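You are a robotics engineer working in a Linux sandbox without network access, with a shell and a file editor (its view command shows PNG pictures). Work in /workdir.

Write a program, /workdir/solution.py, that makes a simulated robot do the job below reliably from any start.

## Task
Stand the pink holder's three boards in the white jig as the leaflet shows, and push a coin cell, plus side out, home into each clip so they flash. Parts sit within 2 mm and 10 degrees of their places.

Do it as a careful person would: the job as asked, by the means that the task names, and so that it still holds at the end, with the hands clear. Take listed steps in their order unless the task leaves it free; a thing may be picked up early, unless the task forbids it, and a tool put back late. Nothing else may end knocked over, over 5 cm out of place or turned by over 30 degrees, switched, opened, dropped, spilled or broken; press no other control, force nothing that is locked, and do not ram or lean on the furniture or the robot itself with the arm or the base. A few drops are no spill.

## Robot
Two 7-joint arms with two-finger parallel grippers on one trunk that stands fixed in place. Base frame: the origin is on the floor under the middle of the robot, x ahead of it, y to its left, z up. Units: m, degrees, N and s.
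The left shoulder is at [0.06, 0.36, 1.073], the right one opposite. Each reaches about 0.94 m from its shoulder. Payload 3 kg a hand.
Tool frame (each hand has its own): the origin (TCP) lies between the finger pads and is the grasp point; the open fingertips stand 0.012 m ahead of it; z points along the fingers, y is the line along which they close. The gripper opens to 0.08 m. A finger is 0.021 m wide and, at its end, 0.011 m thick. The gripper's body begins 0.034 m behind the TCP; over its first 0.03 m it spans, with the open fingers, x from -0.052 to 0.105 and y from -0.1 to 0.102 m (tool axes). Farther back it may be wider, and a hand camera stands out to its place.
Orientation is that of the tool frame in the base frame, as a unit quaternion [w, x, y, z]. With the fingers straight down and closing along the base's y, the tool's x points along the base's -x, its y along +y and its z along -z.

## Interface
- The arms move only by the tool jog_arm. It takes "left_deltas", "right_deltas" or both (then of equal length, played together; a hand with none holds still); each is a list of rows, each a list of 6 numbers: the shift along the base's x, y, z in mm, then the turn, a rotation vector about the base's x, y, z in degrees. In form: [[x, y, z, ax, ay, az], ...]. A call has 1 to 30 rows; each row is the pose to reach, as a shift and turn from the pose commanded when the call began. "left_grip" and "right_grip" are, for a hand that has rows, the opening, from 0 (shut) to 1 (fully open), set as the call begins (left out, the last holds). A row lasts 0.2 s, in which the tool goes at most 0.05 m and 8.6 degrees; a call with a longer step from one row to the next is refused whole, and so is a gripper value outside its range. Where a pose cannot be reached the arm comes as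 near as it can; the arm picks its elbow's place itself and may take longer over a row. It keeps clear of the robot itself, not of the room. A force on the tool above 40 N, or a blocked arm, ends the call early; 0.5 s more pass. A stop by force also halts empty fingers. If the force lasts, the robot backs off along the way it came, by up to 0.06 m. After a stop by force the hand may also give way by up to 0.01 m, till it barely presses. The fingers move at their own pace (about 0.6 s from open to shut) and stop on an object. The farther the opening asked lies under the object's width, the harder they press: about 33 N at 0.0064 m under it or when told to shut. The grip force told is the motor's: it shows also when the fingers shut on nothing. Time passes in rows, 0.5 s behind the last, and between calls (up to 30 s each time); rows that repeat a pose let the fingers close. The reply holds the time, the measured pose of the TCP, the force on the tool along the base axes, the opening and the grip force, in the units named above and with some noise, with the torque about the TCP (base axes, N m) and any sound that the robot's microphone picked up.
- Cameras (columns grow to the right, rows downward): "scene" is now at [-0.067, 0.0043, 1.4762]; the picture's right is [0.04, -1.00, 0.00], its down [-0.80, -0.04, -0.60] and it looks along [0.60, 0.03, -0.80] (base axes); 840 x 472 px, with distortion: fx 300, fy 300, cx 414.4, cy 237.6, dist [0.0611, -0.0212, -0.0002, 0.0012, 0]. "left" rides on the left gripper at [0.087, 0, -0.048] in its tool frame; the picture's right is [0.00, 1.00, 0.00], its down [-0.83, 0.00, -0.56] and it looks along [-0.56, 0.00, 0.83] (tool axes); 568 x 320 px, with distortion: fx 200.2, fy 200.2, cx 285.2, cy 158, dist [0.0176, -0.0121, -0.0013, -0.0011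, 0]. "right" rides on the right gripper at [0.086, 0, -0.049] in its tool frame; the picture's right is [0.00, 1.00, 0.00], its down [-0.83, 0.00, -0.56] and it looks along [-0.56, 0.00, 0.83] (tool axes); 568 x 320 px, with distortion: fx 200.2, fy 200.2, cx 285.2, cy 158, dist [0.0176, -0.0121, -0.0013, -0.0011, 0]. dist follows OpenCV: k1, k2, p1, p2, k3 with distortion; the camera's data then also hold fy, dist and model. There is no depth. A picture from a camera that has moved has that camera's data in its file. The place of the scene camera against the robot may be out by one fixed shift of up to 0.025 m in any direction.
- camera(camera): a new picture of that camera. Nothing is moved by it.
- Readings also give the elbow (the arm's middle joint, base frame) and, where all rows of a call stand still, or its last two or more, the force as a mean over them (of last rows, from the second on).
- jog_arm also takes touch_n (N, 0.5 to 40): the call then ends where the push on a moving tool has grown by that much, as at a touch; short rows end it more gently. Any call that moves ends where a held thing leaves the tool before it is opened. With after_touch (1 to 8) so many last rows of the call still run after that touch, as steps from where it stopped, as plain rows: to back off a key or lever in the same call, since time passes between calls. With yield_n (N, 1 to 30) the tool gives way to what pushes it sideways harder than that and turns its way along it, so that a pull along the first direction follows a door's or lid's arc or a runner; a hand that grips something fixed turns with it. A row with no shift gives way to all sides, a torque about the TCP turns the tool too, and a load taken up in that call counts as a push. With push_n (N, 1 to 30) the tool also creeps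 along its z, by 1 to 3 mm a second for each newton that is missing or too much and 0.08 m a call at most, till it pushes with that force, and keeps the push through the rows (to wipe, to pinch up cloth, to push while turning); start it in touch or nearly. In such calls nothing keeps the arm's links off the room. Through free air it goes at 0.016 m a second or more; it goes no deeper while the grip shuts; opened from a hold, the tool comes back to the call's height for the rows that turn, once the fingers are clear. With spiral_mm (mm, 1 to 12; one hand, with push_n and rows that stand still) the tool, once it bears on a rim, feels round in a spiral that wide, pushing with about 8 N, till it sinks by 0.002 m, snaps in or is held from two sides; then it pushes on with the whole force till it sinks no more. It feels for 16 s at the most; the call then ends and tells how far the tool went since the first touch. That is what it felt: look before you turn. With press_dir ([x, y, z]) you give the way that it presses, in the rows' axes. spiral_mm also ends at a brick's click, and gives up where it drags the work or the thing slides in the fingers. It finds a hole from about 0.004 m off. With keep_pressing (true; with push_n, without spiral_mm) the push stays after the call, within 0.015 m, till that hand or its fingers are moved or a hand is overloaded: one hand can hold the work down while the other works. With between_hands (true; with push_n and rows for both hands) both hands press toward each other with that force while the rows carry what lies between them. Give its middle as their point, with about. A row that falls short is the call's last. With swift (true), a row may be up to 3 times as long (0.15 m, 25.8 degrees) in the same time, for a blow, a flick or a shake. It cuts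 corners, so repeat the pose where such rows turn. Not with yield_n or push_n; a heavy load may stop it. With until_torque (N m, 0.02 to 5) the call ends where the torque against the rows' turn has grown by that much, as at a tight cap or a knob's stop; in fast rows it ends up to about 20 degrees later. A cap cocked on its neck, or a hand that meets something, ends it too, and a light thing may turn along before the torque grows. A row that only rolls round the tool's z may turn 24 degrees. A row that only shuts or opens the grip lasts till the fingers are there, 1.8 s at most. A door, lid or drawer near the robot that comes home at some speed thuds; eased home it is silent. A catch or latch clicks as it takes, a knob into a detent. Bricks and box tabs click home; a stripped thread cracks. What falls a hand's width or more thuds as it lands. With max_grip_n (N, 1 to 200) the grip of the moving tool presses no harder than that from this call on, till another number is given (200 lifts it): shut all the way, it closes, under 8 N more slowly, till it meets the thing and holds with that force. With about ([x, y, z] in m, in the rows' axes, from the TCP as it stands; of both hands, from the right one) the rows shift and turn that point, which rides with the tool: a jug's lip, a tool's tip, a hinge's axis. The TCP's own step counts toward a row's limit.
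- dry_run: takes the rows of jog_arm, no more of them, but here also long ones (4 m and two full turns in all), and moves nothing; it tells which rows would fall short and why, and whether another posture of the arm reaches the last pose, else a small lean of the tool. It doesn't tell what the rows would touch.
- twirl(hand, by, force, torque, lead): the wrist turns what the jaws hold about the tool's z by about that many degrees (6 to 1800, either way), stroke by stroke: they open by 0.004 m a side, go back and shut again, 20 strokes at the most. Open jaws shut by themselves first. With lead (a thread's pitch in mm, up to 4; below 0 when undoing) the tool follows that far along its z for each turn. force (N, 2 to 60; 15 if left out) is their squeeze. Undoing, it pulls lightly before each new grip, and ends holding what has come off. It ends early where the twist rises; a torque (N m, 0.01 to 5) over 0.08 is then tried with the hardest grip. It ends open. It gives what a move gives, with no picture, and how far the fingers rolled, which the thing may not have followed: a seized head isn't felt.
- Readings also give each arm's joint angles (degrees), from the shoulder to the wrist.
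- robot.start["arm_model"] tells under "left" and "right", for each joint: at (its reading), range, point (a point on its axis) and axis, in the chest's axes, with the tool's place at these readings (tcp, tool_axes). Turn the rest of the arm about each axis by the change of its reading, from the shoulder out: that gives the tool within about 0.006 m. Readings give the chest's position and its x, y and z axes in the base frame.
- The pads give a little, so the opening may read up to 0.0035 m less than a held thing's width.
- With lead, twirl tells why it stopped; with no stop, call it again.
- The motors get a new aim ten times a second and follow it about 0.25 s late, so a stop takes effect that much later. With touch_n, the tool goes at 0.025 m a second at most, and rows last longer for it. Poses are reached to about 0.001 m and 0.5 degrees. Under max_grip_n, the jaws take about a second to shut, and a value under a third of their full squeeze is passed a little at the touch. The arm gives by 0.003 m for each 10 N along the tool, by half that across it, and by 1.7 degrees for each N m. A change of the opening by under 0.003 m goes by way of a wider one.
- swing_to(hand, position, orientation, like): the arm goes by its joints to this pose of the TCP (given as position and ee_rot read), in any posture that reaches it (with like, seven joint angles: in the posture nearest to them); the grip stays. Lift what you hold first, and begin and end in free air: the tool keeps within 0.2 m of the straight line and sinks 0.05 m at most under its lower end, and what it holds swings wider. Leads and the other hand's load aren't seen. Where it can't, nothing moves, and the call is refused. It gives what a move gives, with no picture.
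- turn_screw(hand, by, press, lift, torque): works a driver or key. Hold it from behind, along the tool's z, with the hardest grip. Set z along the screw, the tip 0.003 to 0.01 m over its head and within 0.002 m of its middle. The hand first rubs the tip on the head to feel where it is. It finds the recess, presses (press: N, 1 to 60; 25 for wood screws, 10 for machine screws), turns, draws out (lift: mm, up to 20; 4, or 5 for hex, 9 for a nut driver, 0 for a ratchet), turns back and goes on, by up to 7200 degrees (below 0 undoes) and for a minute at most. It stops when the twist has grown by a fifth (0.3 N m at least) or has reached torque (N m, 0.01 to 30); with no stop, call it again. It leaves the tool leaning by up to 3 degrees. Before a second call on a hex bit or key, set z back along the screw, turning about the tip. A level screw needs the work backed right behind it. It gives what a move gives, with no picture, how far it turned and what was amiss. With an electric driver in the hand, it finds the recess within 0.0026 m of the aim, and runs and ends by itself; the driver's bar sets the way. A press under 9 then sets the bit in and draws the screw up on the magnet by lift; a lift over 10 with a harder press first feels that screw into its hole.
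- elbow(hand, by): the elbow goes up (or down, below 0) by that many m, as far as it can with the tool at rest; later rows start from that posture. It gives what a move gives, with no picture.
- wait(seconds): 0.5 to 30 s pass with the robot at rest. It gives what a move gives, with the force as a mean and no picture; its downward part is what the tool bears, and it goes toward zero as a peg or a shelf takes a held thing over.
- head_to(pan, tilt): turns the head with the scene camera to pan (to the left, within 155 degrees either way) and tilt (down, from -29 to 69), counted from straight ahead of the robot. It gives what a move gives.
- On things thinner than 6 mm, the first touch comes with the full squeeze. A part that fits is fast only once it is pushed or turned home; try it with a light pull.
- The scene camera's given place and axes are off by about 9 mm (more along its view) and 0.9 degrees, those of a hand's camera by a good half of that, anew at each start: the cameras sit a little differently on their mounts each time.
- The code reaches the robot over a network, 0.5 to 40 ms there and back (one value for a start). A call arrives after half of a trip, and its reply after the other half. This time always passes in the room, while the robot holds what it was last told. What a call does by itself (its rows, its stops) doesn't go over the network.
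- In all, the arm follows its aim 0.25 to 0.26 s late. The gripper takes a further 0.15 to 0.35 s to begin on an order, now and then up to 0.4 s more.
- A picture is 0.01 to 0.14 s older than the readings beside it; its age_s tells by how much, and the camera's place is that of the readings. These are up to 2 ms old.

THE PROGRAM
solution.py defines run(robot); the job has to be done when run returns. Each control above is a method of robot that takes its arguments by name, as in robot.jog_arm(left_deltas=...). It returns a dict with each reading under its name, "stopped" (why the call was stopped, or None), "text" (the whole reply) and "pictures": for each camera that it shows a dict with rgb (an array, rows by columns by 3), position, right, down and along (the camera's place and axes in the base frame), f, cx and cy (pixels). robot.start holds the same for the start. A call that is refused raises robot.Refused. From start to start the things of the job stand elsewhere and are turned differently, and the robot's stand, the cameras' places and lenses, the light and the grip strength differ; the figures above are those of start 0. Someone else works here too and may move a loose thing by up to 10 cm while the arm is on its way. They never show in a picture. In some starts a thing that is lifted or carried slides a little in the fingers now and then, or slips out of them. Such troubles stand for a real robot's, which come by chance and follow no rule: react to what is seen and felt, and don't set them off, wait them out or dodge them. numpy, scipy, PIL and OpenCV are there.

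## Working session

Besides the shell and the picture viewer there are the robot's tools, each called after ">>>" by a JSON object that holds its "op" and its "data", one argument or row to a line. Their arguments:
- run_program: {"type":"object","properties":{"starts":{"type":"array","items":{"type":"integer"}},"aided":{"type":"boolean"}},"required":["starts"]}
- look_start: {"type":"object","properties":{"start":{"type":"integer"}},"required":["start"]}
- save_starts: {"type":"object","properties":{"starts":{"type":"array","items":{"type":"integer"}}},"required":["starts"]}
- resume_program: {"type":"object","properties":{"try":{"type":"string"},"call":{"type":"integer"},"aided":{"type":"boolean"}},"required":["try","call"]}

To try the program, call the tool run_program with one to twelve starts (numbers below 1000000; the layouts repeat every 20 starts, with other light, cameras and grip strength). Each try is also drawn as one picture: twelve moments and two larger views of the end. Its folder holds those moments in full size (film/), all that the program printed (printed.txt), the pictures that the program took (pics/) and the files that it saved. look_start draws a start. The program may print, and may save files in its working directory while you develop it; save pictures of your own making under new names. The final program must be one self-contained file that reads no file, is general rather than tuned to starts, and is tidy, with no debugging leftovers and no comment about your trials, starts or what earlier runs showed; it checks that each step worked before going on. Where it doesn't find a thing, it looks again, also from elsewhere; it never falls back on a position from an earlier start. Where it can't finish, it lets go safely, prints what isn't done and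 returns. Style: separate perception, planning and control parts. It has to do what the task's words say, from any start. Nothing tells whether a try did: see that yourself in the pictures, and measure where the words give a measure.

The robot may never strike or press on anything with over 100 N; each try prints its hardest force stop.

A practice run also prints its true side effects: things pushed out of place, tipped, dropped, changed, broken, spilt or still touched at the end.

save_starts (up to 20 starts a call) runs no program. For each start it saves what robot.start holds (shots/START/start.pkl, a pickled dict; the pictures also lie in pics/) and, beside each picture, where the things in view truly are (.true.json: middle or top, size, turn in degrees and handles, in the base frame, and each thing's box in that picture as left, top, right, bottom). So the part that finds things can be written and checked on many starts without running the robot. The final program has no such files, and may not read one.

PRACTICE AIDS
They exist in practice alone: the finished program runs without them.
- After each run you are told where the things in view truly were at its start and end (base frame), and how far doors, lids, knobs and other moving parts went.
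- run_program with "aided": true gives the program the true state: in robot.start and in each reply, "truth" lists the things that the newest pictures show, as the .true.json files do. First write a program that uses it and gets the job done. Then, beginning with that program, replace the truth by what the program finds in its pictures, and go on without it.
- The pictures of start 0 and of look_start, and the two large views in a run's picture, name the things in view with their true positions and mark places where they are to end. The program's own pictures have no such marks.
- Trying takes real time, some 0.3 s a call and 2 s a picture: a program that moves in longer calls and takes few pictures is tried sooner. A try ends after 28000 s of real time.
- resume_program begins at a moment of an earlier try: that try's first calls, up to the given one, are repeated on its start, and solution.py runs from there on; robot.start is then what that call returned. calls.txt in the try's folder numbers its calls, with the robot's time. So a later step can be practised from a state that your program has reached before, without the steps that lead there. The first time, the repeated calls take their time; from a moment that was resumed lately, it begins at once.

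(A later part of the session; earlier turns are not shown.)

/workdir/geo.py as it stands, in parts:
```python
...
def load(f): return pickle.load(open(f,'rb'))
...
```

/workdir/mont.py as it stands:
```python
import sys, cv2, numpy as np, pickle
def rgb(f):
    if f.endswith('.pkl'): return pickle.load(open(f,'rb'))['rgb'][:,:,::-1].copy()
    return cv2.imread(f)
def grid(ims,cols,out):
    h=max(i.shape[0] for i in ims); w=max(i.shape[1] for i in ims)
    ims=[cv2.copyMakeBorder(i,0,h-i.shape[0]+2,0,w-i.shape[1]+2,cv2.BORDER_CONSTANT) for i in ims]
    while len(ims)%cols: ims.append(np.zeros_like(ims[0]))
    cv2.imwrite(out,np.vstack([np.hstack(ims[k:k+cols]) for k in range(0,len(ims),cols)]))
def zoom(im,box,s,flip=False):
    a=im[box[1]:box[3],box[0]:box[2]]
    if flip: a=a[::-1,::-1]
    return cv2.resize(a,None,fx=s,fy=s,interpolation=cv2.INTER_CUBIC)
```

```bash
cd /workdir; awk '/^def run/,0' runs/003_start0/solution.py | head -40; python -c "
from mont import *
ims=[cv2.resize(rgb('runs/003_start0/%s.pkl'%i)[::-1,::-1],None,fx=1.3,fy=1.3,interpolation=cv2.INTER_CUBIC) for i in ['c0','cback','bt','b1','b0back','j1']]
grid(ims,2,'tmp/a.png')
"
```

```text
def run(robot):
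    L = Arm(robot, 'left'); Rr = Arm(robot, 'right')
    Rr.move([0.45, -0.45, 1.05])
    L.move([0.45, 0.05, 0.9], DOWN)
    look(L, [0.41, 0.085, 0.772], 0.05, 0, 20, 'c0')
    look(L, [0.41, 0.13, 0.772], 0.06, 0, 20, 'c1')
    look(L, [0.41, -0.06, 0.772], 0.05, 0, 0, 'bt', up=25)
    look(L, [0.41, -0.06, 0.772], 0.05, -90, 15, 'b1')
    look(L, [0.41, -0.02, 0.772], 0.05, -90, 20, 'b0back')
    look(L, [0.41, 0.085, 0.772], 0.06, -90, 0, 'cside', up=25)
    look(L, [0.41, 0.085, 0.772], 0.06, -180, 10, 'cback')
    look(L, [0.51, 0.0, 0.785], 0.06, -90, 0, 'j0', up=25)
    look(L, [0.51, -0.05, 0.785], 0.06, -90, 10, 'j1')
    look(L, [0.51, 0.0, 0.785], 0.06, 0, 0, 'j2', up=25)
    look(L, [0.51, -0.045, 0.785], 0.06, 0, 0, 'j3', up=25)
    look(L, [0.51, 0.03, 0.785], 0.06, 0, 0, 'j4', up=25)
    look(L, [0.51, -0.02, 0.785], 0.1, 0, 0, 'j5')
    look(L, [0.51, 0.02, 0.785], 0.07, 70, 0, 'j6', up=15)
    look(L, [0.41, -0.1, 0.772], 0.05, 80, 20, 'b2')
    look(L, [0.41, -0.02, 0.772], 0.05, 80, 15, 'b0')
    L.move(L.p + [0, 0, 0.1])
    # pick the first board and show it
    L.move([0.41, -0.02, 0.84], DOWN, grip=0.3)
    L.move([0.41, -0.02, 0.782], step=0.02, hold=1)
    L.pic('g0')
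    r = L.move(grip=0.0, hold=4); print(r['text'])
    L.pic('g1')
    r = L.move([0.41, -0.02, 0.85], step=0.01); print(r['text'], r['truth'][:3])
    L.pic('g2')
    L.move([0.40, -0.02, 1.0])
    R = rz(90) @ ry(-56) @ DOWN
    print(robot.dry_run(right_deltas=[list(np.r_[(np.array([0.40, -0.25, 1.0]) - Rr.p) * 1000, Rot.from_matrix(R @ Rr.R.T).as_rotvec(degrees=True)])])['text'])
```

View /workdir/tmp/a.png

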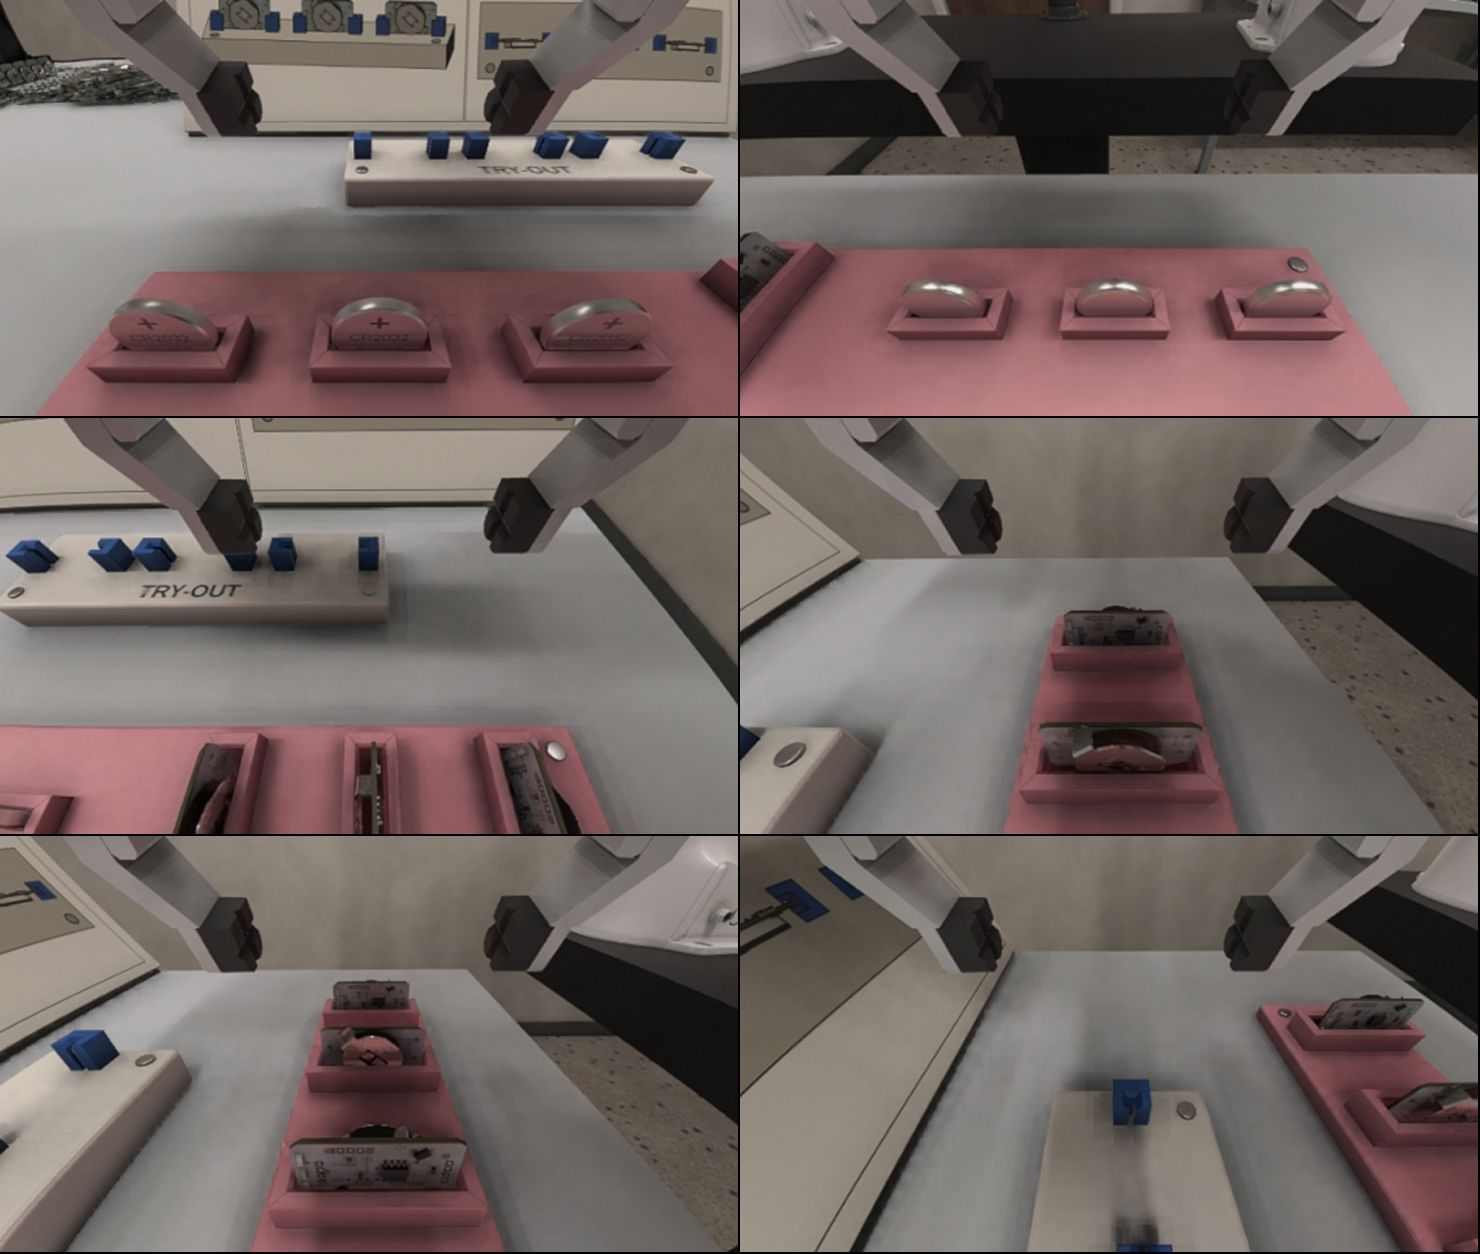

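```bash
cd /workdir; ls runs/012_start0 runs/015_start0 | grep pkl | tr '\n' ' '; python -c "
from mont import *
ims=[zoom(rgb(f),(184,110,384,300),3,True) for f in ['runs/003_start0/g0.pkl','runs/003_start0/g1.pkl','runs/003_start0/g2.pkl','runs/004_start0/held0.pkl','runs/004_start0/pre.pkl','runs/004_start0/in.pkl']]
grid(ims,3,'tmp/a.png')
"
```

```text
v0.pkl v1.pkl v2.pkl v3.pkl v4.pkl front.pkl 
```

View /workdir/tmp/a.png

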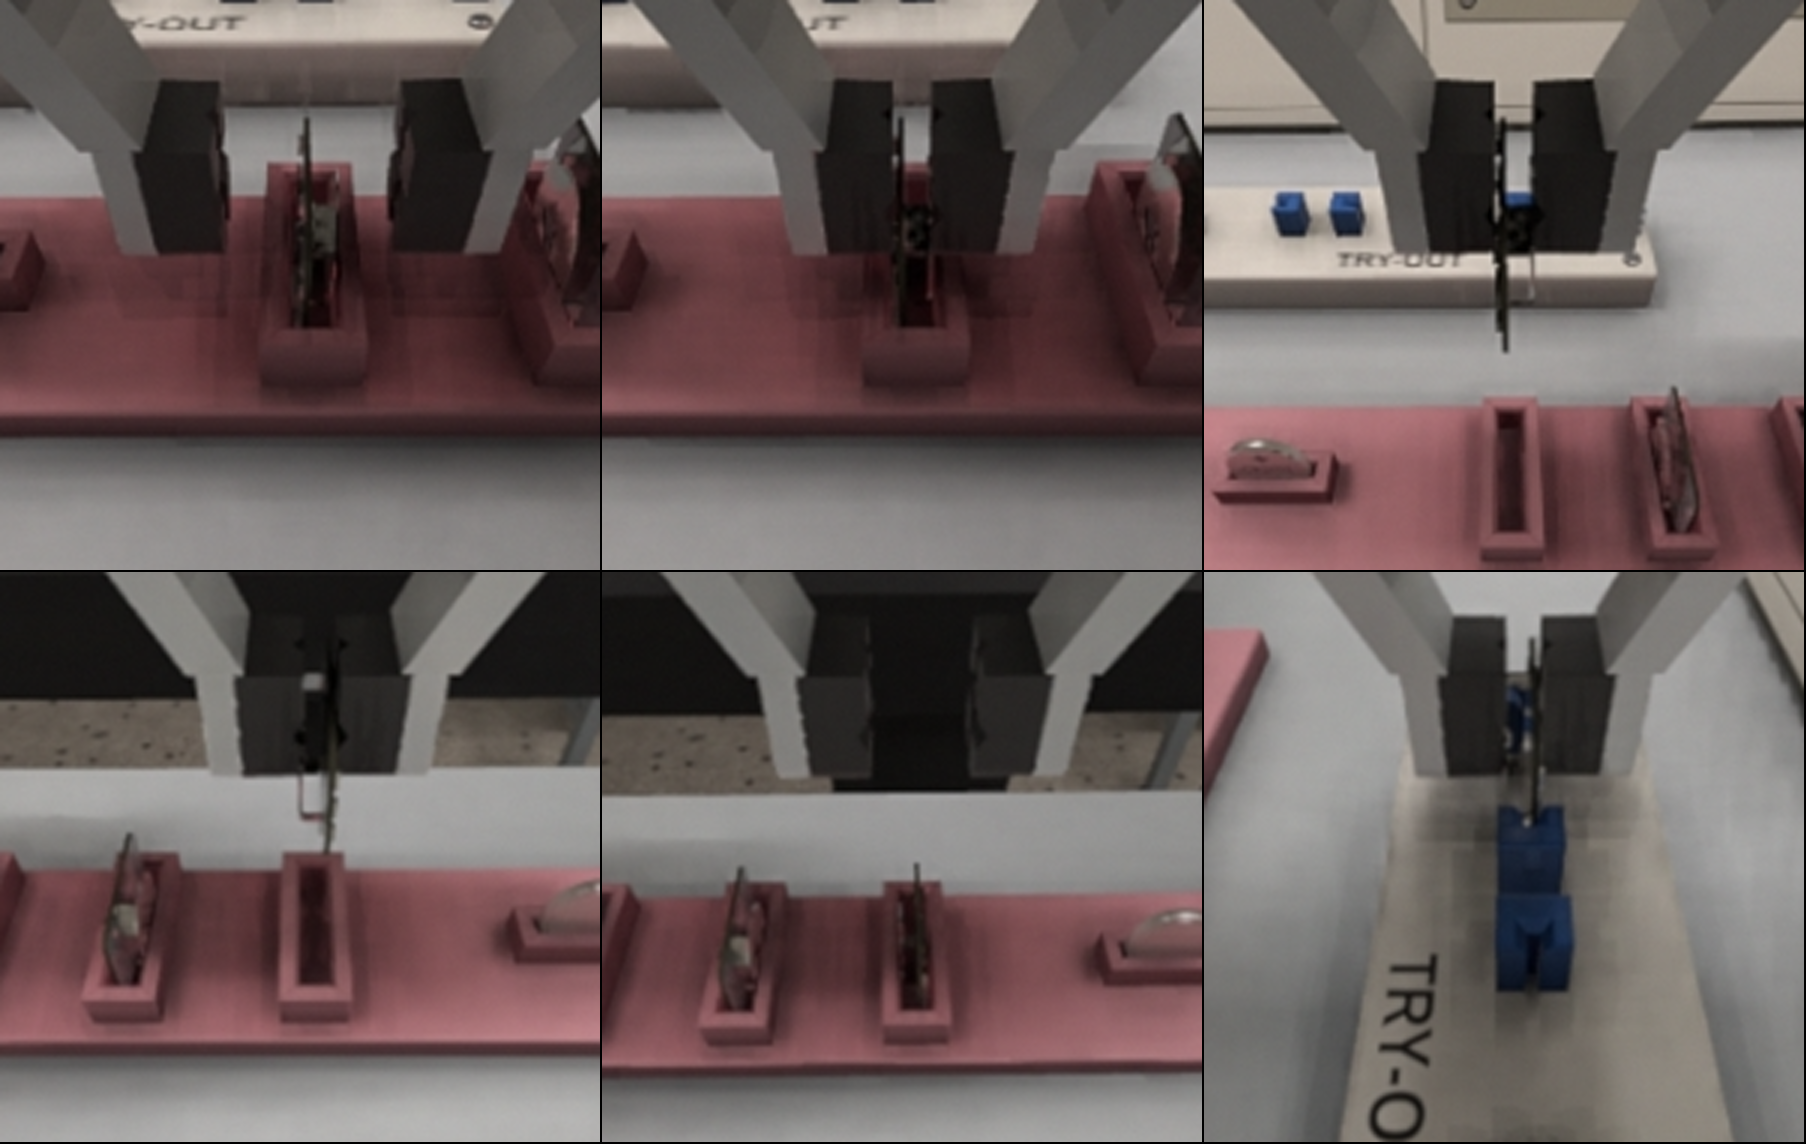

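```bash
cd /workdir; grep -n -i "stop" runs/043_start0/calls.txt | head; sed -n '140,152p' runs/043_start0/calls.txt; cat shots/4/pics/*scene.true.json | python -c "
import json,sys
d=json.load(sys.stdin); d=d if isinstance(d,list) else d.get('things',d)
for t in d: print(t)" | head -8; python - <<'EOF'
import pickle,json,glob
for s in range(20):
    d=json.load(open(glob.glob('/workdir/shots/%d/pics/*scene.true.json'%s)[0])); d=d if isinstance(d,list) else d.get('things',d)
    st=pickle.load(open('/workdir/shots/%d/start.pkl'%s,'rb'))
    print(s,[ (t['name'][:4],t['centre']) for t in d if t['name'] in('leaflet',)],sorted([tuple(t['centre'][:2]) for t in d if t['name']=='flasher board']),len([1 for t in d if 'cell' in t['name']]),st['left_position'],st['right_position'],st['head pan, tilt'])
EOF
```

```text
140 249.1 s jog_arm
141 252.8 s jog_arm
142 252.8 s camera
143 254.9 s jog_arm
144 254.9 s camera
145 256.1 s jog_arm
146 257.1 s jog_arm
147 259.0 s jog_arm
148 259.0 s camera
149 260.3 s jog_arm
150 262.6 s jog_arm
151 262.6 s camera
152 269.7 s jog_arm
{'name': 'flasher board', 'centre': [0.36, 0.03, 0.768], 'size': [0.034, 0.021, 0.006], 'yaw': 0.0, 'tilt': 92, 'foot_top_z': [0.758, 0.779], 'box': [420, 257, 423, 273]}
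{'name': 'fresh coin cell', 'centre': [0.36, 0.18, 0.768], 'size': [0.02, 0.02, 0.003], 'yaw': -90.0, 'tilt': 90, 'foot_top_z': [0.758, 0.778], 'box': [349, 257, 358, 262]}
{'name': 'flasher board', 'centre': [0.36, -0.01, 0.768], 'size': [0.034, 0.021, 0.006], 'yaw': -180.0, 'tilt': 92, 'foot_top_z': [0.758, 0.779], 'box': [438, 259, 441, 275]}
{'name': 'fresh coin cell', 'centre': [0.36, 0.135, 0.768], 'size': [0.02, 0.02, 0.003], 'yaw': -90.0, 'tilt': 90, 'foot_top_z': [0.758, 0.778], 'box': [370, 259, 379, 264]}
{'name': 'flasher board', 'centre': [0.36, -0.05, 0.768], 'size': [0.034, 0.021, 0.006], 'yaw': 0.0, 'tilt': 92, 'foot_top_z': [0.758, 0.779], 'box': [456, 260, 460, 276]}
{'name': 'fresh coin cell', 'centre': [0.36, 0.09, 0.768], 'size': [0.02, 0.02, 0.003], 'yaw': -90.0, 'tilt': 90, 'foot_top_z': [0.758, 0.778], 'box': [390, 261, 399, 266]}
{'name': 'leaflet', 'centre': [0.594, 0.062, 0.883], 'size': [0.42, 0.193, 0.265], 'yaw': -89.0, 'tilt': 0, 'foot_top_z': [0.75, 1.015], 'box': [320, 82, 521, 224]}
{'name': 'strip of 11 circuit boards', 'centre': [0.745, 0.418, 0.774], 'size': [0.034, 0.231, 0.006], 'yaw': 87.0, 'tilt': 2, 'foot_top_z': [0.768, 0.779], 'box': [275, 111, 314, 166]}
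0 [('leaf', [0.671, 0.015, 0.883])] [(0.41, -0.1), (0.41, -0.06), (0.41, -0.02)] 3 [0.5451, 0.1642, 1.0351] [0.5515, -0.3257, 1.0551] [2.5, 52.8]
1 [('leaf', [0.675, 0.062, 0.883])] [(0.41, -0.05)] 3 [0.5719, 0.2208, 1.0799] [0.5563, -0.2805, 1.0388] [8.9, 52.4]
2 [('leaf', [0.556, 0.061, 0.883])] [(0.31, -0.05), (0.31, 0.03)] 3 [0.5142, 0.1846, 1.0138] [0.5449, -0.153, 1.0281] [13.4, 58.9]
3 [('leaf', [0.556, 0.061, 0.883])] [(0.31, -0.05), (0.31, -0.009), (0.31, 0.03)] 3 [0.4507, 0.1796, 1.0019] [0.5807, -0.2097, 1.0602] [14.3, 59.0]
4 [('leaf', [0.594, 0.062, 0.883])] [(0.36, -0.05), (0.36, -0.01), (0.36, 0.03)] 3 [0.4763, 0.2652, 1.0858] [0.5575, -0.256, 1.1021] [5.6, 54.6]
5 [('leaf', [0.621, 0.115, 0.883])] [(0.36, 0.0), (0.36, 0.04), (0.36, 0.08)] 3 [0.5321, 0.3882, 1.0743] [0.5299, -0.1055, 1.0762] [0.7, 57.6]
6 [('leaf', [0.571, -0.035, 0.883])] [(0.31, -0.15), (0.31, -0.109), (0.31, -0.07)] 3 [0.5385, 0.1209, 1.0318] [0.4546, -0.3388, 1.0041] [-11.3, 59.0]
7 [('leaf', [0.571, 0.115, 0.883])] [(0.31, 0.0), (0.31, 0.041), (0.31, 0.08)] 3 [0.4303, 0.2983, 1.0227] [0.5646, -0.1496, 1.0336] [2.9, 57.7]
8 [('leaf', [0.621, 0.165, 0.883])] [(0.36, 0.05), (0.36, 0.091), (0.36, 0.13)] 3 [0.4295, 0.3755, 1.0293] [0.48, -0.0714, 1.0352] [9.3, 55.2]
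9 [('leaf', [0.571, 0.015, 0.883])] [(0.31, -0.1), (0.31, -0.02)] 3 [0.4705, 0.1181, 0.998] [0.4992, -0.3021, 0.9994] [0.4, 57.1]
10 [('leaf', [0.571, 0.065, 0.883])] [(0.31, -0.05), (0.31, 0.03)] 3 [0.5993, 0.2264, 1.0851] [0.5949, -0.2215, 1.0493] [0.3, 57.4]
11 [('leaf', [0.571, 0.115, 0.883])] [(0.31, 0.0), (0.31, 0.041), (0.31, 0.08)] 3 [0.4392, 0.2762, 1.0004] [0.4782, -0.0812, 1.0087] [4.9, 57.4]
12 [('leaf', [0.621, 0.165, 0.883])] [(0.36, 0.05), (0.36, 0.091), (0.36, 0.13)] 3 [0.4598, 0.4082, 1.0611] [0.584, -0.1146, 1.0605] [23.4, 55.7]
13 [('leaf', [0.571, 0.015, 0.883])] [(0.31, -0.1), (0.31, -0.06), (0.31, -0.02)] 3 [0.5645, 0.2016, 1.0901] [0.5214, -0.2966, 1.0878] [3.3, 57.2]
14 [('leaf', [0.571, 0.065, 0.883])] [(0.31, -0.05)] 3 [0.4633, 0.2415, 1.0921] [0.519, -0.1711, 1.0887] [-4.2, 60.0]
15 [('leaf', [0.571, 0.015, 0.883])] [(0.31, -0.1), (0.31, -0.02)] 3 [0.5732, 0.1498, 1.0579] [0.5029, -0.2305, 1.0601] [0.0, 57.5]
16 [('leaf', [0.571, 0.065, 0.883])] [(0.31, -0.05)] 3 [0.5377, 0.2495, 1.0054] [0.5163, -0.1536, 1.0254] [2.3, 57.7]
17 [('leaf', [0.571, 0.065, 0.883])] [(0.31, -0.05), (0.31, 0.03)] 3 [0.5871, 0.2887, 1.0333] [0.5234, -0.2264, 1.0239] [-2.5, 58.5]
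18 [('leaf', [0.571, 0.065, 0.883])] [(0.31, -0.05), (0.31, -0.01), (0.31, 0.03)] 3 [0.5114, 0.2213, 1.0928] [0.6162, -0.2964, 1.001] [4.5, 57.0]
19 [('leaf', [0.571, 0.065, 0.883])] [(0.31, -0.05), (0.31, -0.009), (0.31, 0.03)] 3 [0.5714, 0.2641, 1.0288] [0.5299, -0.2339, 0.9993] [31.5, 49.6]
```

```bash
cd /workdir; mkdir -p dev; cat > dev/base.py <<'EOF'
import numpy as np, pickle
from scipy.spatial.transform import Rotation as Rot
np.set_printoptions(precision=1, suppress=True, linewidth=200)
DOWN = np.diag([-1.0, 1.0, -1.0])
def rz(a): return Rot.from_euler('z', a, degrees=True).as_matrix()
def ry(a): return Rot.from_euler('y', a, degrees=True).as_matrix()
def rx(a): return Rot.from_euler('x', a, degrees=True).as_matrix()
class Hand:
    def __init__(self, robot, side):
        self.robot, self.side, self.last = robot, side, robot.start
        self.p, self.R = self.pos, self.rot
    @property
    def pos(self): return 1000 * np.array(self.last[self.side + '_position'], float)
    @property
    def rot(self):
        w, x, y, z = self.last[self.side + '_ee_rot']; return Rot.from_quat([x, y, z, w]).as_matrix()
    @property
    def gap(self): return 1000 * self.last[self.side + '_finger_gap']
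    @property
    def force(self): return np.array(self.last.get(self.side + '_mean force', self.last[self.side + '_ft_force']), float)
    def move(self, p=None, R=None, gap=None, step=40, hold=0, **kw):
        p = self.p if p is None else np.array(p, float)
        R = self.R if R is None else R
        while True:
            d = p - self.p
            rv = Rot.from_matrix(R @ self.R.T).as_rotvec(degrees=True)
            n = max(1, int(np.ceil(max(np.linalg.norm(d) / step, np.linalg.norm(rv) / 8.0))))
            m = min(n, 30 - hold)
            rows = [(np.r_[d, rv] * (i + 1) / n).tolist() for i in range(m)]
            a = {self.side + '_deltas': rows + [rows[-1]] * hold}
            if gap is not None: a[self.side + '_grip'] = gap / 80
            self.last = self.robot.jog_arm(**a, **kw)
            ex = [x for x in self.last['text'].split('\n') if not x.startswith(('left', 'right', 'chest', 'head', 'time', 'stops'))]
            if ex: print('   !!', ex)
            if self.last['stopped']:
                self.p, self.R = self.pos, self.rot; return False
            self.p = self.p + d * m / n
            self.R = Rot.from_rotvec(rv * m / n, degrees=True).as_matrix() @ self.R
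            if m == n: return True
    def err(self): return np.r_[self.pos - self.p, Rot.from_matrix(self.rot @ self.R.T).as_rotvec(degrees=True)]
    def pic(self, name):
        r = self.robot.camera(camera=self.side); pic = r['pictures'][self.side]
        pic['tcp'] = self.pos; pic['R'] = self.rot; pic['gap'] = self.gap; pic['truth'] = r.get('truth')
        pickle.dump(pic, open(name + '.pkl', 'wb')); return r.get('truth', [])
    def inhand(self, name):
        T = [t for t in self.pic(name) if t['name'] in ('flasher board', 'fresh coin cell')]
        t = min(T, key=lambda t: np.linalg.norm(1000 * np.array(t['centre']) - self.pos))
        print('  ', name, 'in hand', self.rot.T @ (1000 * np.array(t['centre']) - self.pos), t['yaw'], t['tilt'], round(1000 * (t['foot_top_z'][1] - t['foot_top_z'][0])), 'gap %.1f' % self.gap, 'err', self.err())
R90 = rz(90) @ DOWN
T5 = ry(-5); U = np.array([0, -1., 0]); V = T5 @ [0, 0, 1.]; N = T5 @ [-1., 0, 0]; R5 = T5 @ R90
_a = np.radians(47); D = U * np.cos(_a) + V * np.sin(_a); E = -U * np.sin(_a) + V * np.cos(_a); BB = np.array([D, E, N]); UVN = np.array([U, V, N])
Z = np.array([0, 0, 1.])
def cellc(C, s, e=0.0, off=0.0): return C + 0.4 * U + D * s + E * e + N * (2.05 + off)
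def pinch_pose(C, R, g, vl, bias, nr=2.0):
    tx, ty, tz = R.T
    base = C + U * (-16.5 + bias) + V * vl - ty * g / 2 - tz * 11.8
    corner = base - ty * g / 2 - tx * 10.5 + tz * 11.8
    return base + tx * (nr - (corner - C) @ N) / (tx @ N)
def one(A, C, name):
    out = []
    for t in A.pic(name):
        c = np.array(t['centre']) * 1000
        if np.linalg.norm(c - C) < 25:
            if t['name'] == 'fresh coin cell': out.append(('c', np.round(BB @ (c - cellc(C, 0)), 1).tolist(), t['tilt']))
            if t['name'] == 'flasher board': out.append(('b', np.round(UVN @ (c - C), 1).tolist(), t['tilt']))
    return out
def run(robot):
    L = Hand(robot, 'left'); A = Hand(robot, 'right')
    cells = [t['centre'] for t in robot.start['truth'] if t['name'] == 'fresh coin cell']
    hx = 1000 * np.mean([c[0] for c in cells]); hy = 1000 * np.mean([c[1] for c in cells]) - 70
    hx, hy = 10 * round(hx / 10), 5 * round(hy / 5); print('holder', hx, hy)
    L.move([420, hy + 500, 1080])
    A.move([hx + 60, hy - 60, 1030])
    views = [(0, 0, 0, 60, 0, 930), (0, 0, 0, 65, 0, 855), (0, 25, 0, 40, 0, 850), (0, -25, 0, 30, 0, 850), (-90, 0, 0, 45, 40, 850), (0, 0, 22, 50, 30, 860), (0, 0, -22, 50, -30, 860), (90, 0, 0, 45, -40, 850), (179.9, 0, 0, 28, 0, 855)]
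    for i, (yaw, a, b, x, y, z) in enumerate(views):
        A.move([hx + x, hy + y, z], rx(b) @ ry(a) @ rz(yaw) @ DOWN, hold=2); A.pic('v%d' % i); print('view', i, A.err(), A.last['right_joint angles'])
    A.move([hx, hy, 840], R90); 
    A.move([hx + 25, hy + 70, 810], DOWN, hold=2); A.pic('cells')
    for k, y in enumerate((-35, -75, -115)):
        A.move([hx + 25, hy + y, 810], DOWN, hold=2); A.pic('side%d' % k)
    slots = [np.array([hx + 94.8, hy + y, 776.3]) for y in (56.2, 0, -56.2)]
    for k, (y, yaw) in enumerate([(-35, 179.9), (-75, 0), (-115, 179.9)]):
        C = slots[k]
        A.move([hx, hy + y, 812], rz(yaw) @ DOWN, gap=16)
        A.move([hx, hy + y, 780.5], step=10, hold=2)
        A.move(gap=0, hold=5, max_grip_n=200); A.inhand('b%dgrip' % k)
        A.move([hx, hy + y, 812], step=10, hold=1); A.inhand('b%dlift' % k)
        p = C + V * 12 + N * 1.3
        A.move(p + V * 24, R5)
        A.move(p + V * 14, step=5, hold=1); A.inhand('b%dover' % k)
        A.move(p - V * 2, step=2, touch_n=3); print('   down', UVN @ (A.pos - p), UVN @ A.force)
        A.move(gap=16, hold=4)
        A.move(p + V * 24, step=10, hold=1); print('   board', one(A, C, 'b%ddone' % k))
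    for k, y in enumerate((115, 70, 25)):
        C = slots[k]
        def at(s, off): return cellc(C, s, 0.3, off) + V * 17
        A.move([hx, hy + y, 815], R90, gap=12)
        A.move([hx, hy + y, 785], step=10, hold=2)
        A.move(gap=0, hold=5, max_grip_n=200); A.inhand('c%dgrip' % k)
        A.move([hx, hy + y, 822], step=10, hold=1); A.inhand('c%dlift' % k)
        A.move(at(36, 3), R5)
        A.move(at(21, 3), step=5, hold=1); A.inhand('c%dover' % k)
        A.move(at(21, -0.2), hold=1)
        A.move(at(13, -0.2), step=1, hold=2); print('   in', BB @ (A.pos - at(0, 0)), BB @ A.force)
        A.move(gap=8, hold=4)
        A.move(A.p + V * 20, step=5)
        R = T5 @ rx(-3) @ rz(-12) @ DOWN
        g = 31; p = pinch_pose(C, R, g, 4, 1)
        A.move(p + V * 30, R, gap=45, hold=2); print('   rest', one(A, C, 'c%drest' % k))
        A.move(p, step=5, hold=2)
        for j in range(5):
            A.move(gap=0, max_grip_n=5, hold=8); g0 = A.gap
            A.move(pinch_pose(C, R, g0 - 1, -2, 1), step=1, hold=2); g = A.gap
            msg = '   stroke %.1f %.1f v %.1f F %s' % (g0, g, (A.pos - pinch_pose(C, R, g, 0, 0)) @ V, UVN @ A.force)
            A.move(pinch_pose(C, R, g, 0.5, 2.5), hold=1)
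            A.move(gap=g + 8, hold=3)
            A.move(pinch_pose(C, R, g, 4, 1), hold=1); print(msg, one(A, C, 'c%ds%d' % (k, j)))
        A.move(p + V * 30, step=10)
    A.move([hx + 70, hy, 830], DOWN, gap=80, hold=2)
    for j in range(8):
        A.pic('end%d' % j); A.move()
    A.move([hx + 30, hy, 950])
EOF
cp dev/base.py solution.py
```

```text
(no output)
```

>>> {"op": "run_program", "data": {
  "starts": [4,8],
  "aided": true
}}

```text
start 4: the program ran to its end; ended at 377 s after 227 calls; force stops 0; side effects: none; picture: runs/044_start4/film.png
truly, at the start (base frame, m): flasher board middle [0.36, 0.03, 0.768], turned 0.0 degrees; fresh coin cell middle [0.36, 0.18, 0.768], turned -90.0 degrees; flasher board middle [0.36, -0.01, 0.768], turned -180.0 degrees; fresh coin cell middle [0.36, 0.135, 0.768], turned -90.0 degrees; flasher board middle [0.36, -0.05, 0.768], turned 0.0 degrees; fresh coin cell middle [0.36, 0.09, 0.768], turned -90.0 degrees; leaflet middle [0.594, 0.062, 0.883], turned -89.0 degrees; strip of 11 circuit boards middle [0.745, 0.418, 0.774], turned 87.0 degrees; strip of 13 circuit boards middle [0.766, 0.383, 0.777], turned 74.0 degrees; strip of 14 circuit boards middle [0.772, 0.314, 0.753], turned -93.0 degrees
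truly, at the end (base frame, m): flasher board middle [0.453, 0.121, 0.776], turned -90.0 degrees; fresh coin cell middle [0.452, 0.12, 0.777], turned -88.0 degrees; flasher board middle [0.453, 0.065, 0.776], turned -90.0 degrees; fresh coin cell middle [0.452, 0.066, 0.776], turned -90.0 degrees; flasher board middle [0.453, 0.009, 0.776], turned -90.0 degrees; fresh coin cell middle [0.452, 0.009, 0.776], turned -89.0 degrees; leaflet middle [0.596, 0.063, 0.883], turned -89.0 degrees; plug charger middle [0.565, 0.635, 0.762], turned 105.0 degrees; strip of 9 circuit boards middle [0.714, 0.604, 0.757], turned 107.0 degrees
 in hand [ 0.5 -0.1 17.2] -90.0 96 20 gap 1.7 err [ 1.7 -2.1 -0.2 -0.2  0.5 -0.3]
   in [14.6  0.6 -0.1] [-0.  -0.2 -0. ]
   rest [('b', [0.2, -0.1, 1.8], 95), ('c', [10.5, 0.5, 1.1], 97)]
   stroke 30.5 30.5 v 1.1 F [-2.7  5.3  1. ] [('b', [0.2, -0.1, 1.8], 95), ('c', [7.7, 1.9, 0.2], 96)]
   stroke 30.3 29.6 v 0.7 F [-1.6  6.1  0.7] [('b', [0.2, -0.1, 1.8], 95), ('c', [6.9, 1.3, 0.2], 96)]
   stroke 29.3 29.2 v 0.7 F [-1.   5.4 -1.6] [('b', [0.2, -0.1, 1.8], 95), ('c', [4.8, 0.6, 0.4], 95)]
   stroke 28.9 28.5 v 0.9 F [-0.9  6.6 -0.2] [('b', [0.2, -0.1, 1.8], 95), ('c', [3.4, 0.7, 0.5], 96)]
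   stroke 27.2 26.6 v 0.8 F [-1.1  5.1 -0.6] [('b', [0.2, -0.1, 1.8], 95), ('c', [1.2, 0.1, 0.7], 95)]
   c1grip in hand [ 0.7  0.5 15.7] -90.0 89 20 gap 2.0 err [ 0.6  0.8 -1.3 -0.2  0.4  0.2]
   c1lift in hand [ 1.3 -0.2 15.4] -90.0 89 19 gap 2.0 err [ 0.9 -0.7 -1.6 -0.2  0.3  0.2]
   c1over in hand [ 0.5 -0.3 15.3] -90.0 94 19 gap 2.0 err [ 0.6 -2.  -2.1 -0.1  0.4 -0.2]
   in [14.  -0.7 -0.2] [-0.2 -0.   0.2]
   rest [('b', [0.0, -0.1, 1.8], 95), ('c', [9.6, -0.0, 1.2], 97)]
   stroke 29.9 29.8 v 0.7 F [-3.   5.6 -1.6] [('b', [0.0, -0.1, 1.8], 95), ('c', [6.1, 2.1, 0.2], 96)]
   stroke 29.3 29.5 v 0.7 F [ 0.4  7.5 -0.2] [('b', [0.0, -0.1, 1.8], 95), ('c', [5.4, 1.5, 0.3], 96)]
   stroke 28.8 28.4 v 0.7 F [-1.6  6.2 -1.3] [('b', [0.0, -0.1, 1.8], 95), ('c', [3.2, 0.8, 0.5], 95)]
   stroke 27.0 26.8 v 1.2 F [-0.3  5.5 -1.3] [('b', [0.0, -0.1, 1.8], 95), ('c', [1.8, 0.9, 0.6], 96)]
   stroke 19.5 19.2 v 7.7 F [ 2.2 23.4  0.9] [('b', [-1.0, -0.1, 1.8], 95), ('c', [-1.1, 0.9, -0.2], 95)]
   c2grip in hand [-1.1  0.4 16.6] -90.0 89 20 gap 2.2 err [ 0.4 -1.  -0.4 -0.2  0.1  0.3]
   c2lift in hand [-1.1 -0.2 16.2] -90.0 89 20 gap 2.2 err [ 0.8  0.   0.2 -0.2  0.1  0.3]
   c2over in hand [-1.7 -0.6 16.8] -90.0 94 20 gap 2.2 err [-0.9 -1.   0.4 -0.2  0.1  0.1]
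   in [13.7 -0.9  0.2] [-0.2 -0.1 -0.1]
   rest [('b', [-1.2, -0.1, 1.8], 95), ('c', [9.5, 0.1, 1.2], 97)]
   stroke 30.1 29.5 v 0.9 F [0.6 8.3 1.1] [('b', [-0.2, -0.1, 1.8], 95), ('c', [5.9, 0.9, 0.3], 96)]
   stroke 29.1 29.0 v 0.7 F [-2.3  5.9  0.2] [('b', [-0.2, -0.1, 1.8], 95), ('c', [4.5, 0.9, 0.4], 96)]
   stroke 28.6 28.2 v 0.9 F [-1.7  6.2 -0.9] [('b', [-0.2, -0.1, 1.8], 95), ('c', [3.8, 0.2, 0.5], 96)]
   stroke 26.8 26.8 v 1.1 F [ 0.3  6.5 -0.3] [('b', [-0.2, -0.1, 1.8], 95), ('c', [1.0, 0.3, 0.7], 95)]
   stroke 23.1 25.7 v 0.7 F [ 2.  10.6  2.4] [('b', [-0.2, -0.1, 1.8], 95), ('c', [-0.4, 0.4, 0.8], 95)]

start 8: the program ran to its end; ended at 371 s after 227 calls; force stops 0; side effects: none; picture: runs/044_start8/film.png
truly, at the start (base frame, m): flasher board middle [0.36, 0.13, 0.768], turned 0.0 degrees; fresh coin cell middle [0.36, 0.28, 0.768], turned -90.0 degrees; flasher board middle [0.36, 0.091, 0.768], turned -180.0 degrees; fresh coin cell middle [0.36, 0.235, 0.768], turned -90.0 degrees; flasher board middle [0.36, 0.05, 0.768], turned 0.0 degrees; fresh coin cell middle [0.36, 0.19, 0.768], turned -90.0 degrees; leaflet middle [0.621, 0.165, 0.883], turned -90.0 degrees; strip of 11 circuit boards middle [0.744, 0.518, 0.774], turned 87.0 degrees; strip of 13 circuit boards middle [0.766, 0.483, 0.777], turned 74.0 degrees; strip of 14 circuit boards middle [0.772, 0.414, 0.753], turned -93.0 degrees
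truly, at the end (base frame, m): flasher board middle [0.453, 0.221, 0.776], turned -90.0 degrees; fresh coin cell middle [0.452, 0.218, 0.781], turned -92.0 degrees; flasher board middle [0.453, 0.165, 0.776], turned -90.0 degrees; fresh coin cell middle [0.452, 0.162, 0.779], turned -90.0 degrees; flasher board middle [0.453, 0.109, 0.776], turned -90.0 degrees; fresh coin cell middle [0.452, 0.108, 0.778], turned -90.0 degrees; leaflet middle [0.621, 0.165, 0.883], turned -90.0 degrees; plug charger middle [0.565, 0.735, 0.762], turned 105.0 degrees; strip of 9 circuit boards middle [0.714, 0.705, 0.757], turned 107.0 degrees
.1  0.2]
   c0over in hand [ 0.6 -0.4 17.1] -90.0 94 20 gap 2.2 err [ 0.3  0.8 -1.3  0.2  0.1  0.2]
   in [12.5 -0.5 -0.7] [0.6 0.4 0.3]
   rest [('b', [-0.8, -0.2, 0.8], 91), ('c', [11.0, -0.4, -0.9], 92)]
   stroke 27.8 26.6 v 0.7 F [-2.1  7.   1.7] [('b', [0.2, 0.8, 0.7], 84), ('c', [10.3, 1.7, -2.0], 85)]
   stroke 24.9 25.9 v 0.8 F [3.6 9.6 5.3] [('b', [0.2, -0.2, 0.8], 88), ('c', [9.7, 1.1, -0.9], 89)]
   stroke 24.8 26.0 v 1.1 F [2.6 8.9 4.3] [('b', [-0.8, -0.1, 1.8], 95), ('c', [9.1, 1.9, 1.1], 96)]
   stroke 30.4 30.4 v 0.8 F [1.4 5.9 1.5] [('b', [0.2, -0.1, 1.8], 95), ('c', [7.7, 1.9, 0.2], 96)]
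   stroke 29.8 29.4 v 0.8 F [2.1 6.3 0.7] [('b', [0.2, -0.1, 1.8], 95), ('c', [5.5, 1.3, 0.3], 96)]
   c1grip in hand [ 0.6 -0.  16.1] -90.0 89 20 gap 2.2 err [ 0.   0.6 -0.9  0.1  0.1 -0.2]
   c1lift in hand [ 0.2 -0.1 16.1] -90.0 89 20 gap 2.2 err [-0.1  0.2 -0.9  0.1  0.1 -0.2]
   c1over in hand [ 0.4 -0.4 16.5] -90.0 94 20 gap 2.2 err [ 0.3 -0.1  0.1  0.1  0.1 -0.1]
   in [13.2 -0.2 -0.3] [ 0.5 -0.1  0.3]
   rest [('b', [-1.0, -0.1, 1.8], 95), ('c', [10.4, 0.6, 1.1], 97)]
   stroke 30.6 30.4 v 0.8 F [3.1 9.4 1.3] [('b', [0.0, -0.1, 1.8], 95), ('c', [7.5, 2.1, 0.2], 96)]
   stroke 30.2 30.1 v 0.9 F [2.2 9.2 2.3] [('b', [0.0, -0.1, 1.8], 95), ('c', [6.8, 1.4, 0.2], 96)]
   stroke 29.9 29.5 v 0.9 F [-0.3  5.  -0.5] [('b', [0.0, -0.1, 1.8], 95), ('c', [5.4, 1.5, 0.3], 96)]
   stroke 29.3 29.2 v 0.8 F [ 0.9  5.7 -0.4] [('b', [0.0, -0.1, 1.8], 92), ('c', [4.6, 0.7, -0.6], 92)]
   stroke 28.9 28.8 v 1.0 F [1.7 6.6 2.2] [('b', [0.0, -0.1, 1.8], 95), ('c', [3.9, 0.1, 0.5], 96)]
   c2grip in hand [-0.1  0.8 16.9] -90.0 87 20 gap 2.4 err [ 0.9 -0.1 -0.1  0.   0.3  0.2]
   c2lift in hand [-0.6  0.1 16.9] -90.0 89 20 gap 2.4 err [ 1.1 -0.6 -0.1  0.   0.2  0.2]
   c2over in hand [-0.5 -0.1 17.1] -90.0 94 20 gap 2.4 err [ 0.5  0.2  0.7  0.2 -0.  -0.1]
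   in [14.1 -0.4 -1.2] [1.6 0.9 1.8]
   rest [('b', [-1.2, -0.2, 0.8], 91), ('c', [9.4, -0.0, -0.8], 93)]
   stroke 30.3 30.2 v 0.9 F [-0.3  6.9  1.3] [('b', [-0.2, -0.1, 1.8], 95), ('c', [7.4, 2.2, 0.2], 96)]
   stroke 29.7 29.2 v 0.9 F [ 0.6  6.2 -0.8] [('b', [-0.2, -0.1, 1.8], 95), ('c', [5.2, 1.6, 0.3], 96)]
   stroke 29.1 28.6 v 1.0 F [-0.   6.  -0.6] [('b', [-0.2, -0.1, 1.8], 95), ('c', [3.1, 1.0, 0.5], 96)]
   stroke 27.7 27.9 v 0.9 F [-0.7  4.2 -0.9] [('b', [-0.2, -0.1, 1.8], 95), ('c', [2.4, 0.3, 0.6], 96)]
   stroke 26.9 26.4 v 0.9 F [ 0.6  5.3 -1.3] [('b', [-0.2, -0.1, 1.8], 95), ('c', [1.7, 1.0, 0.6], 96)]
```

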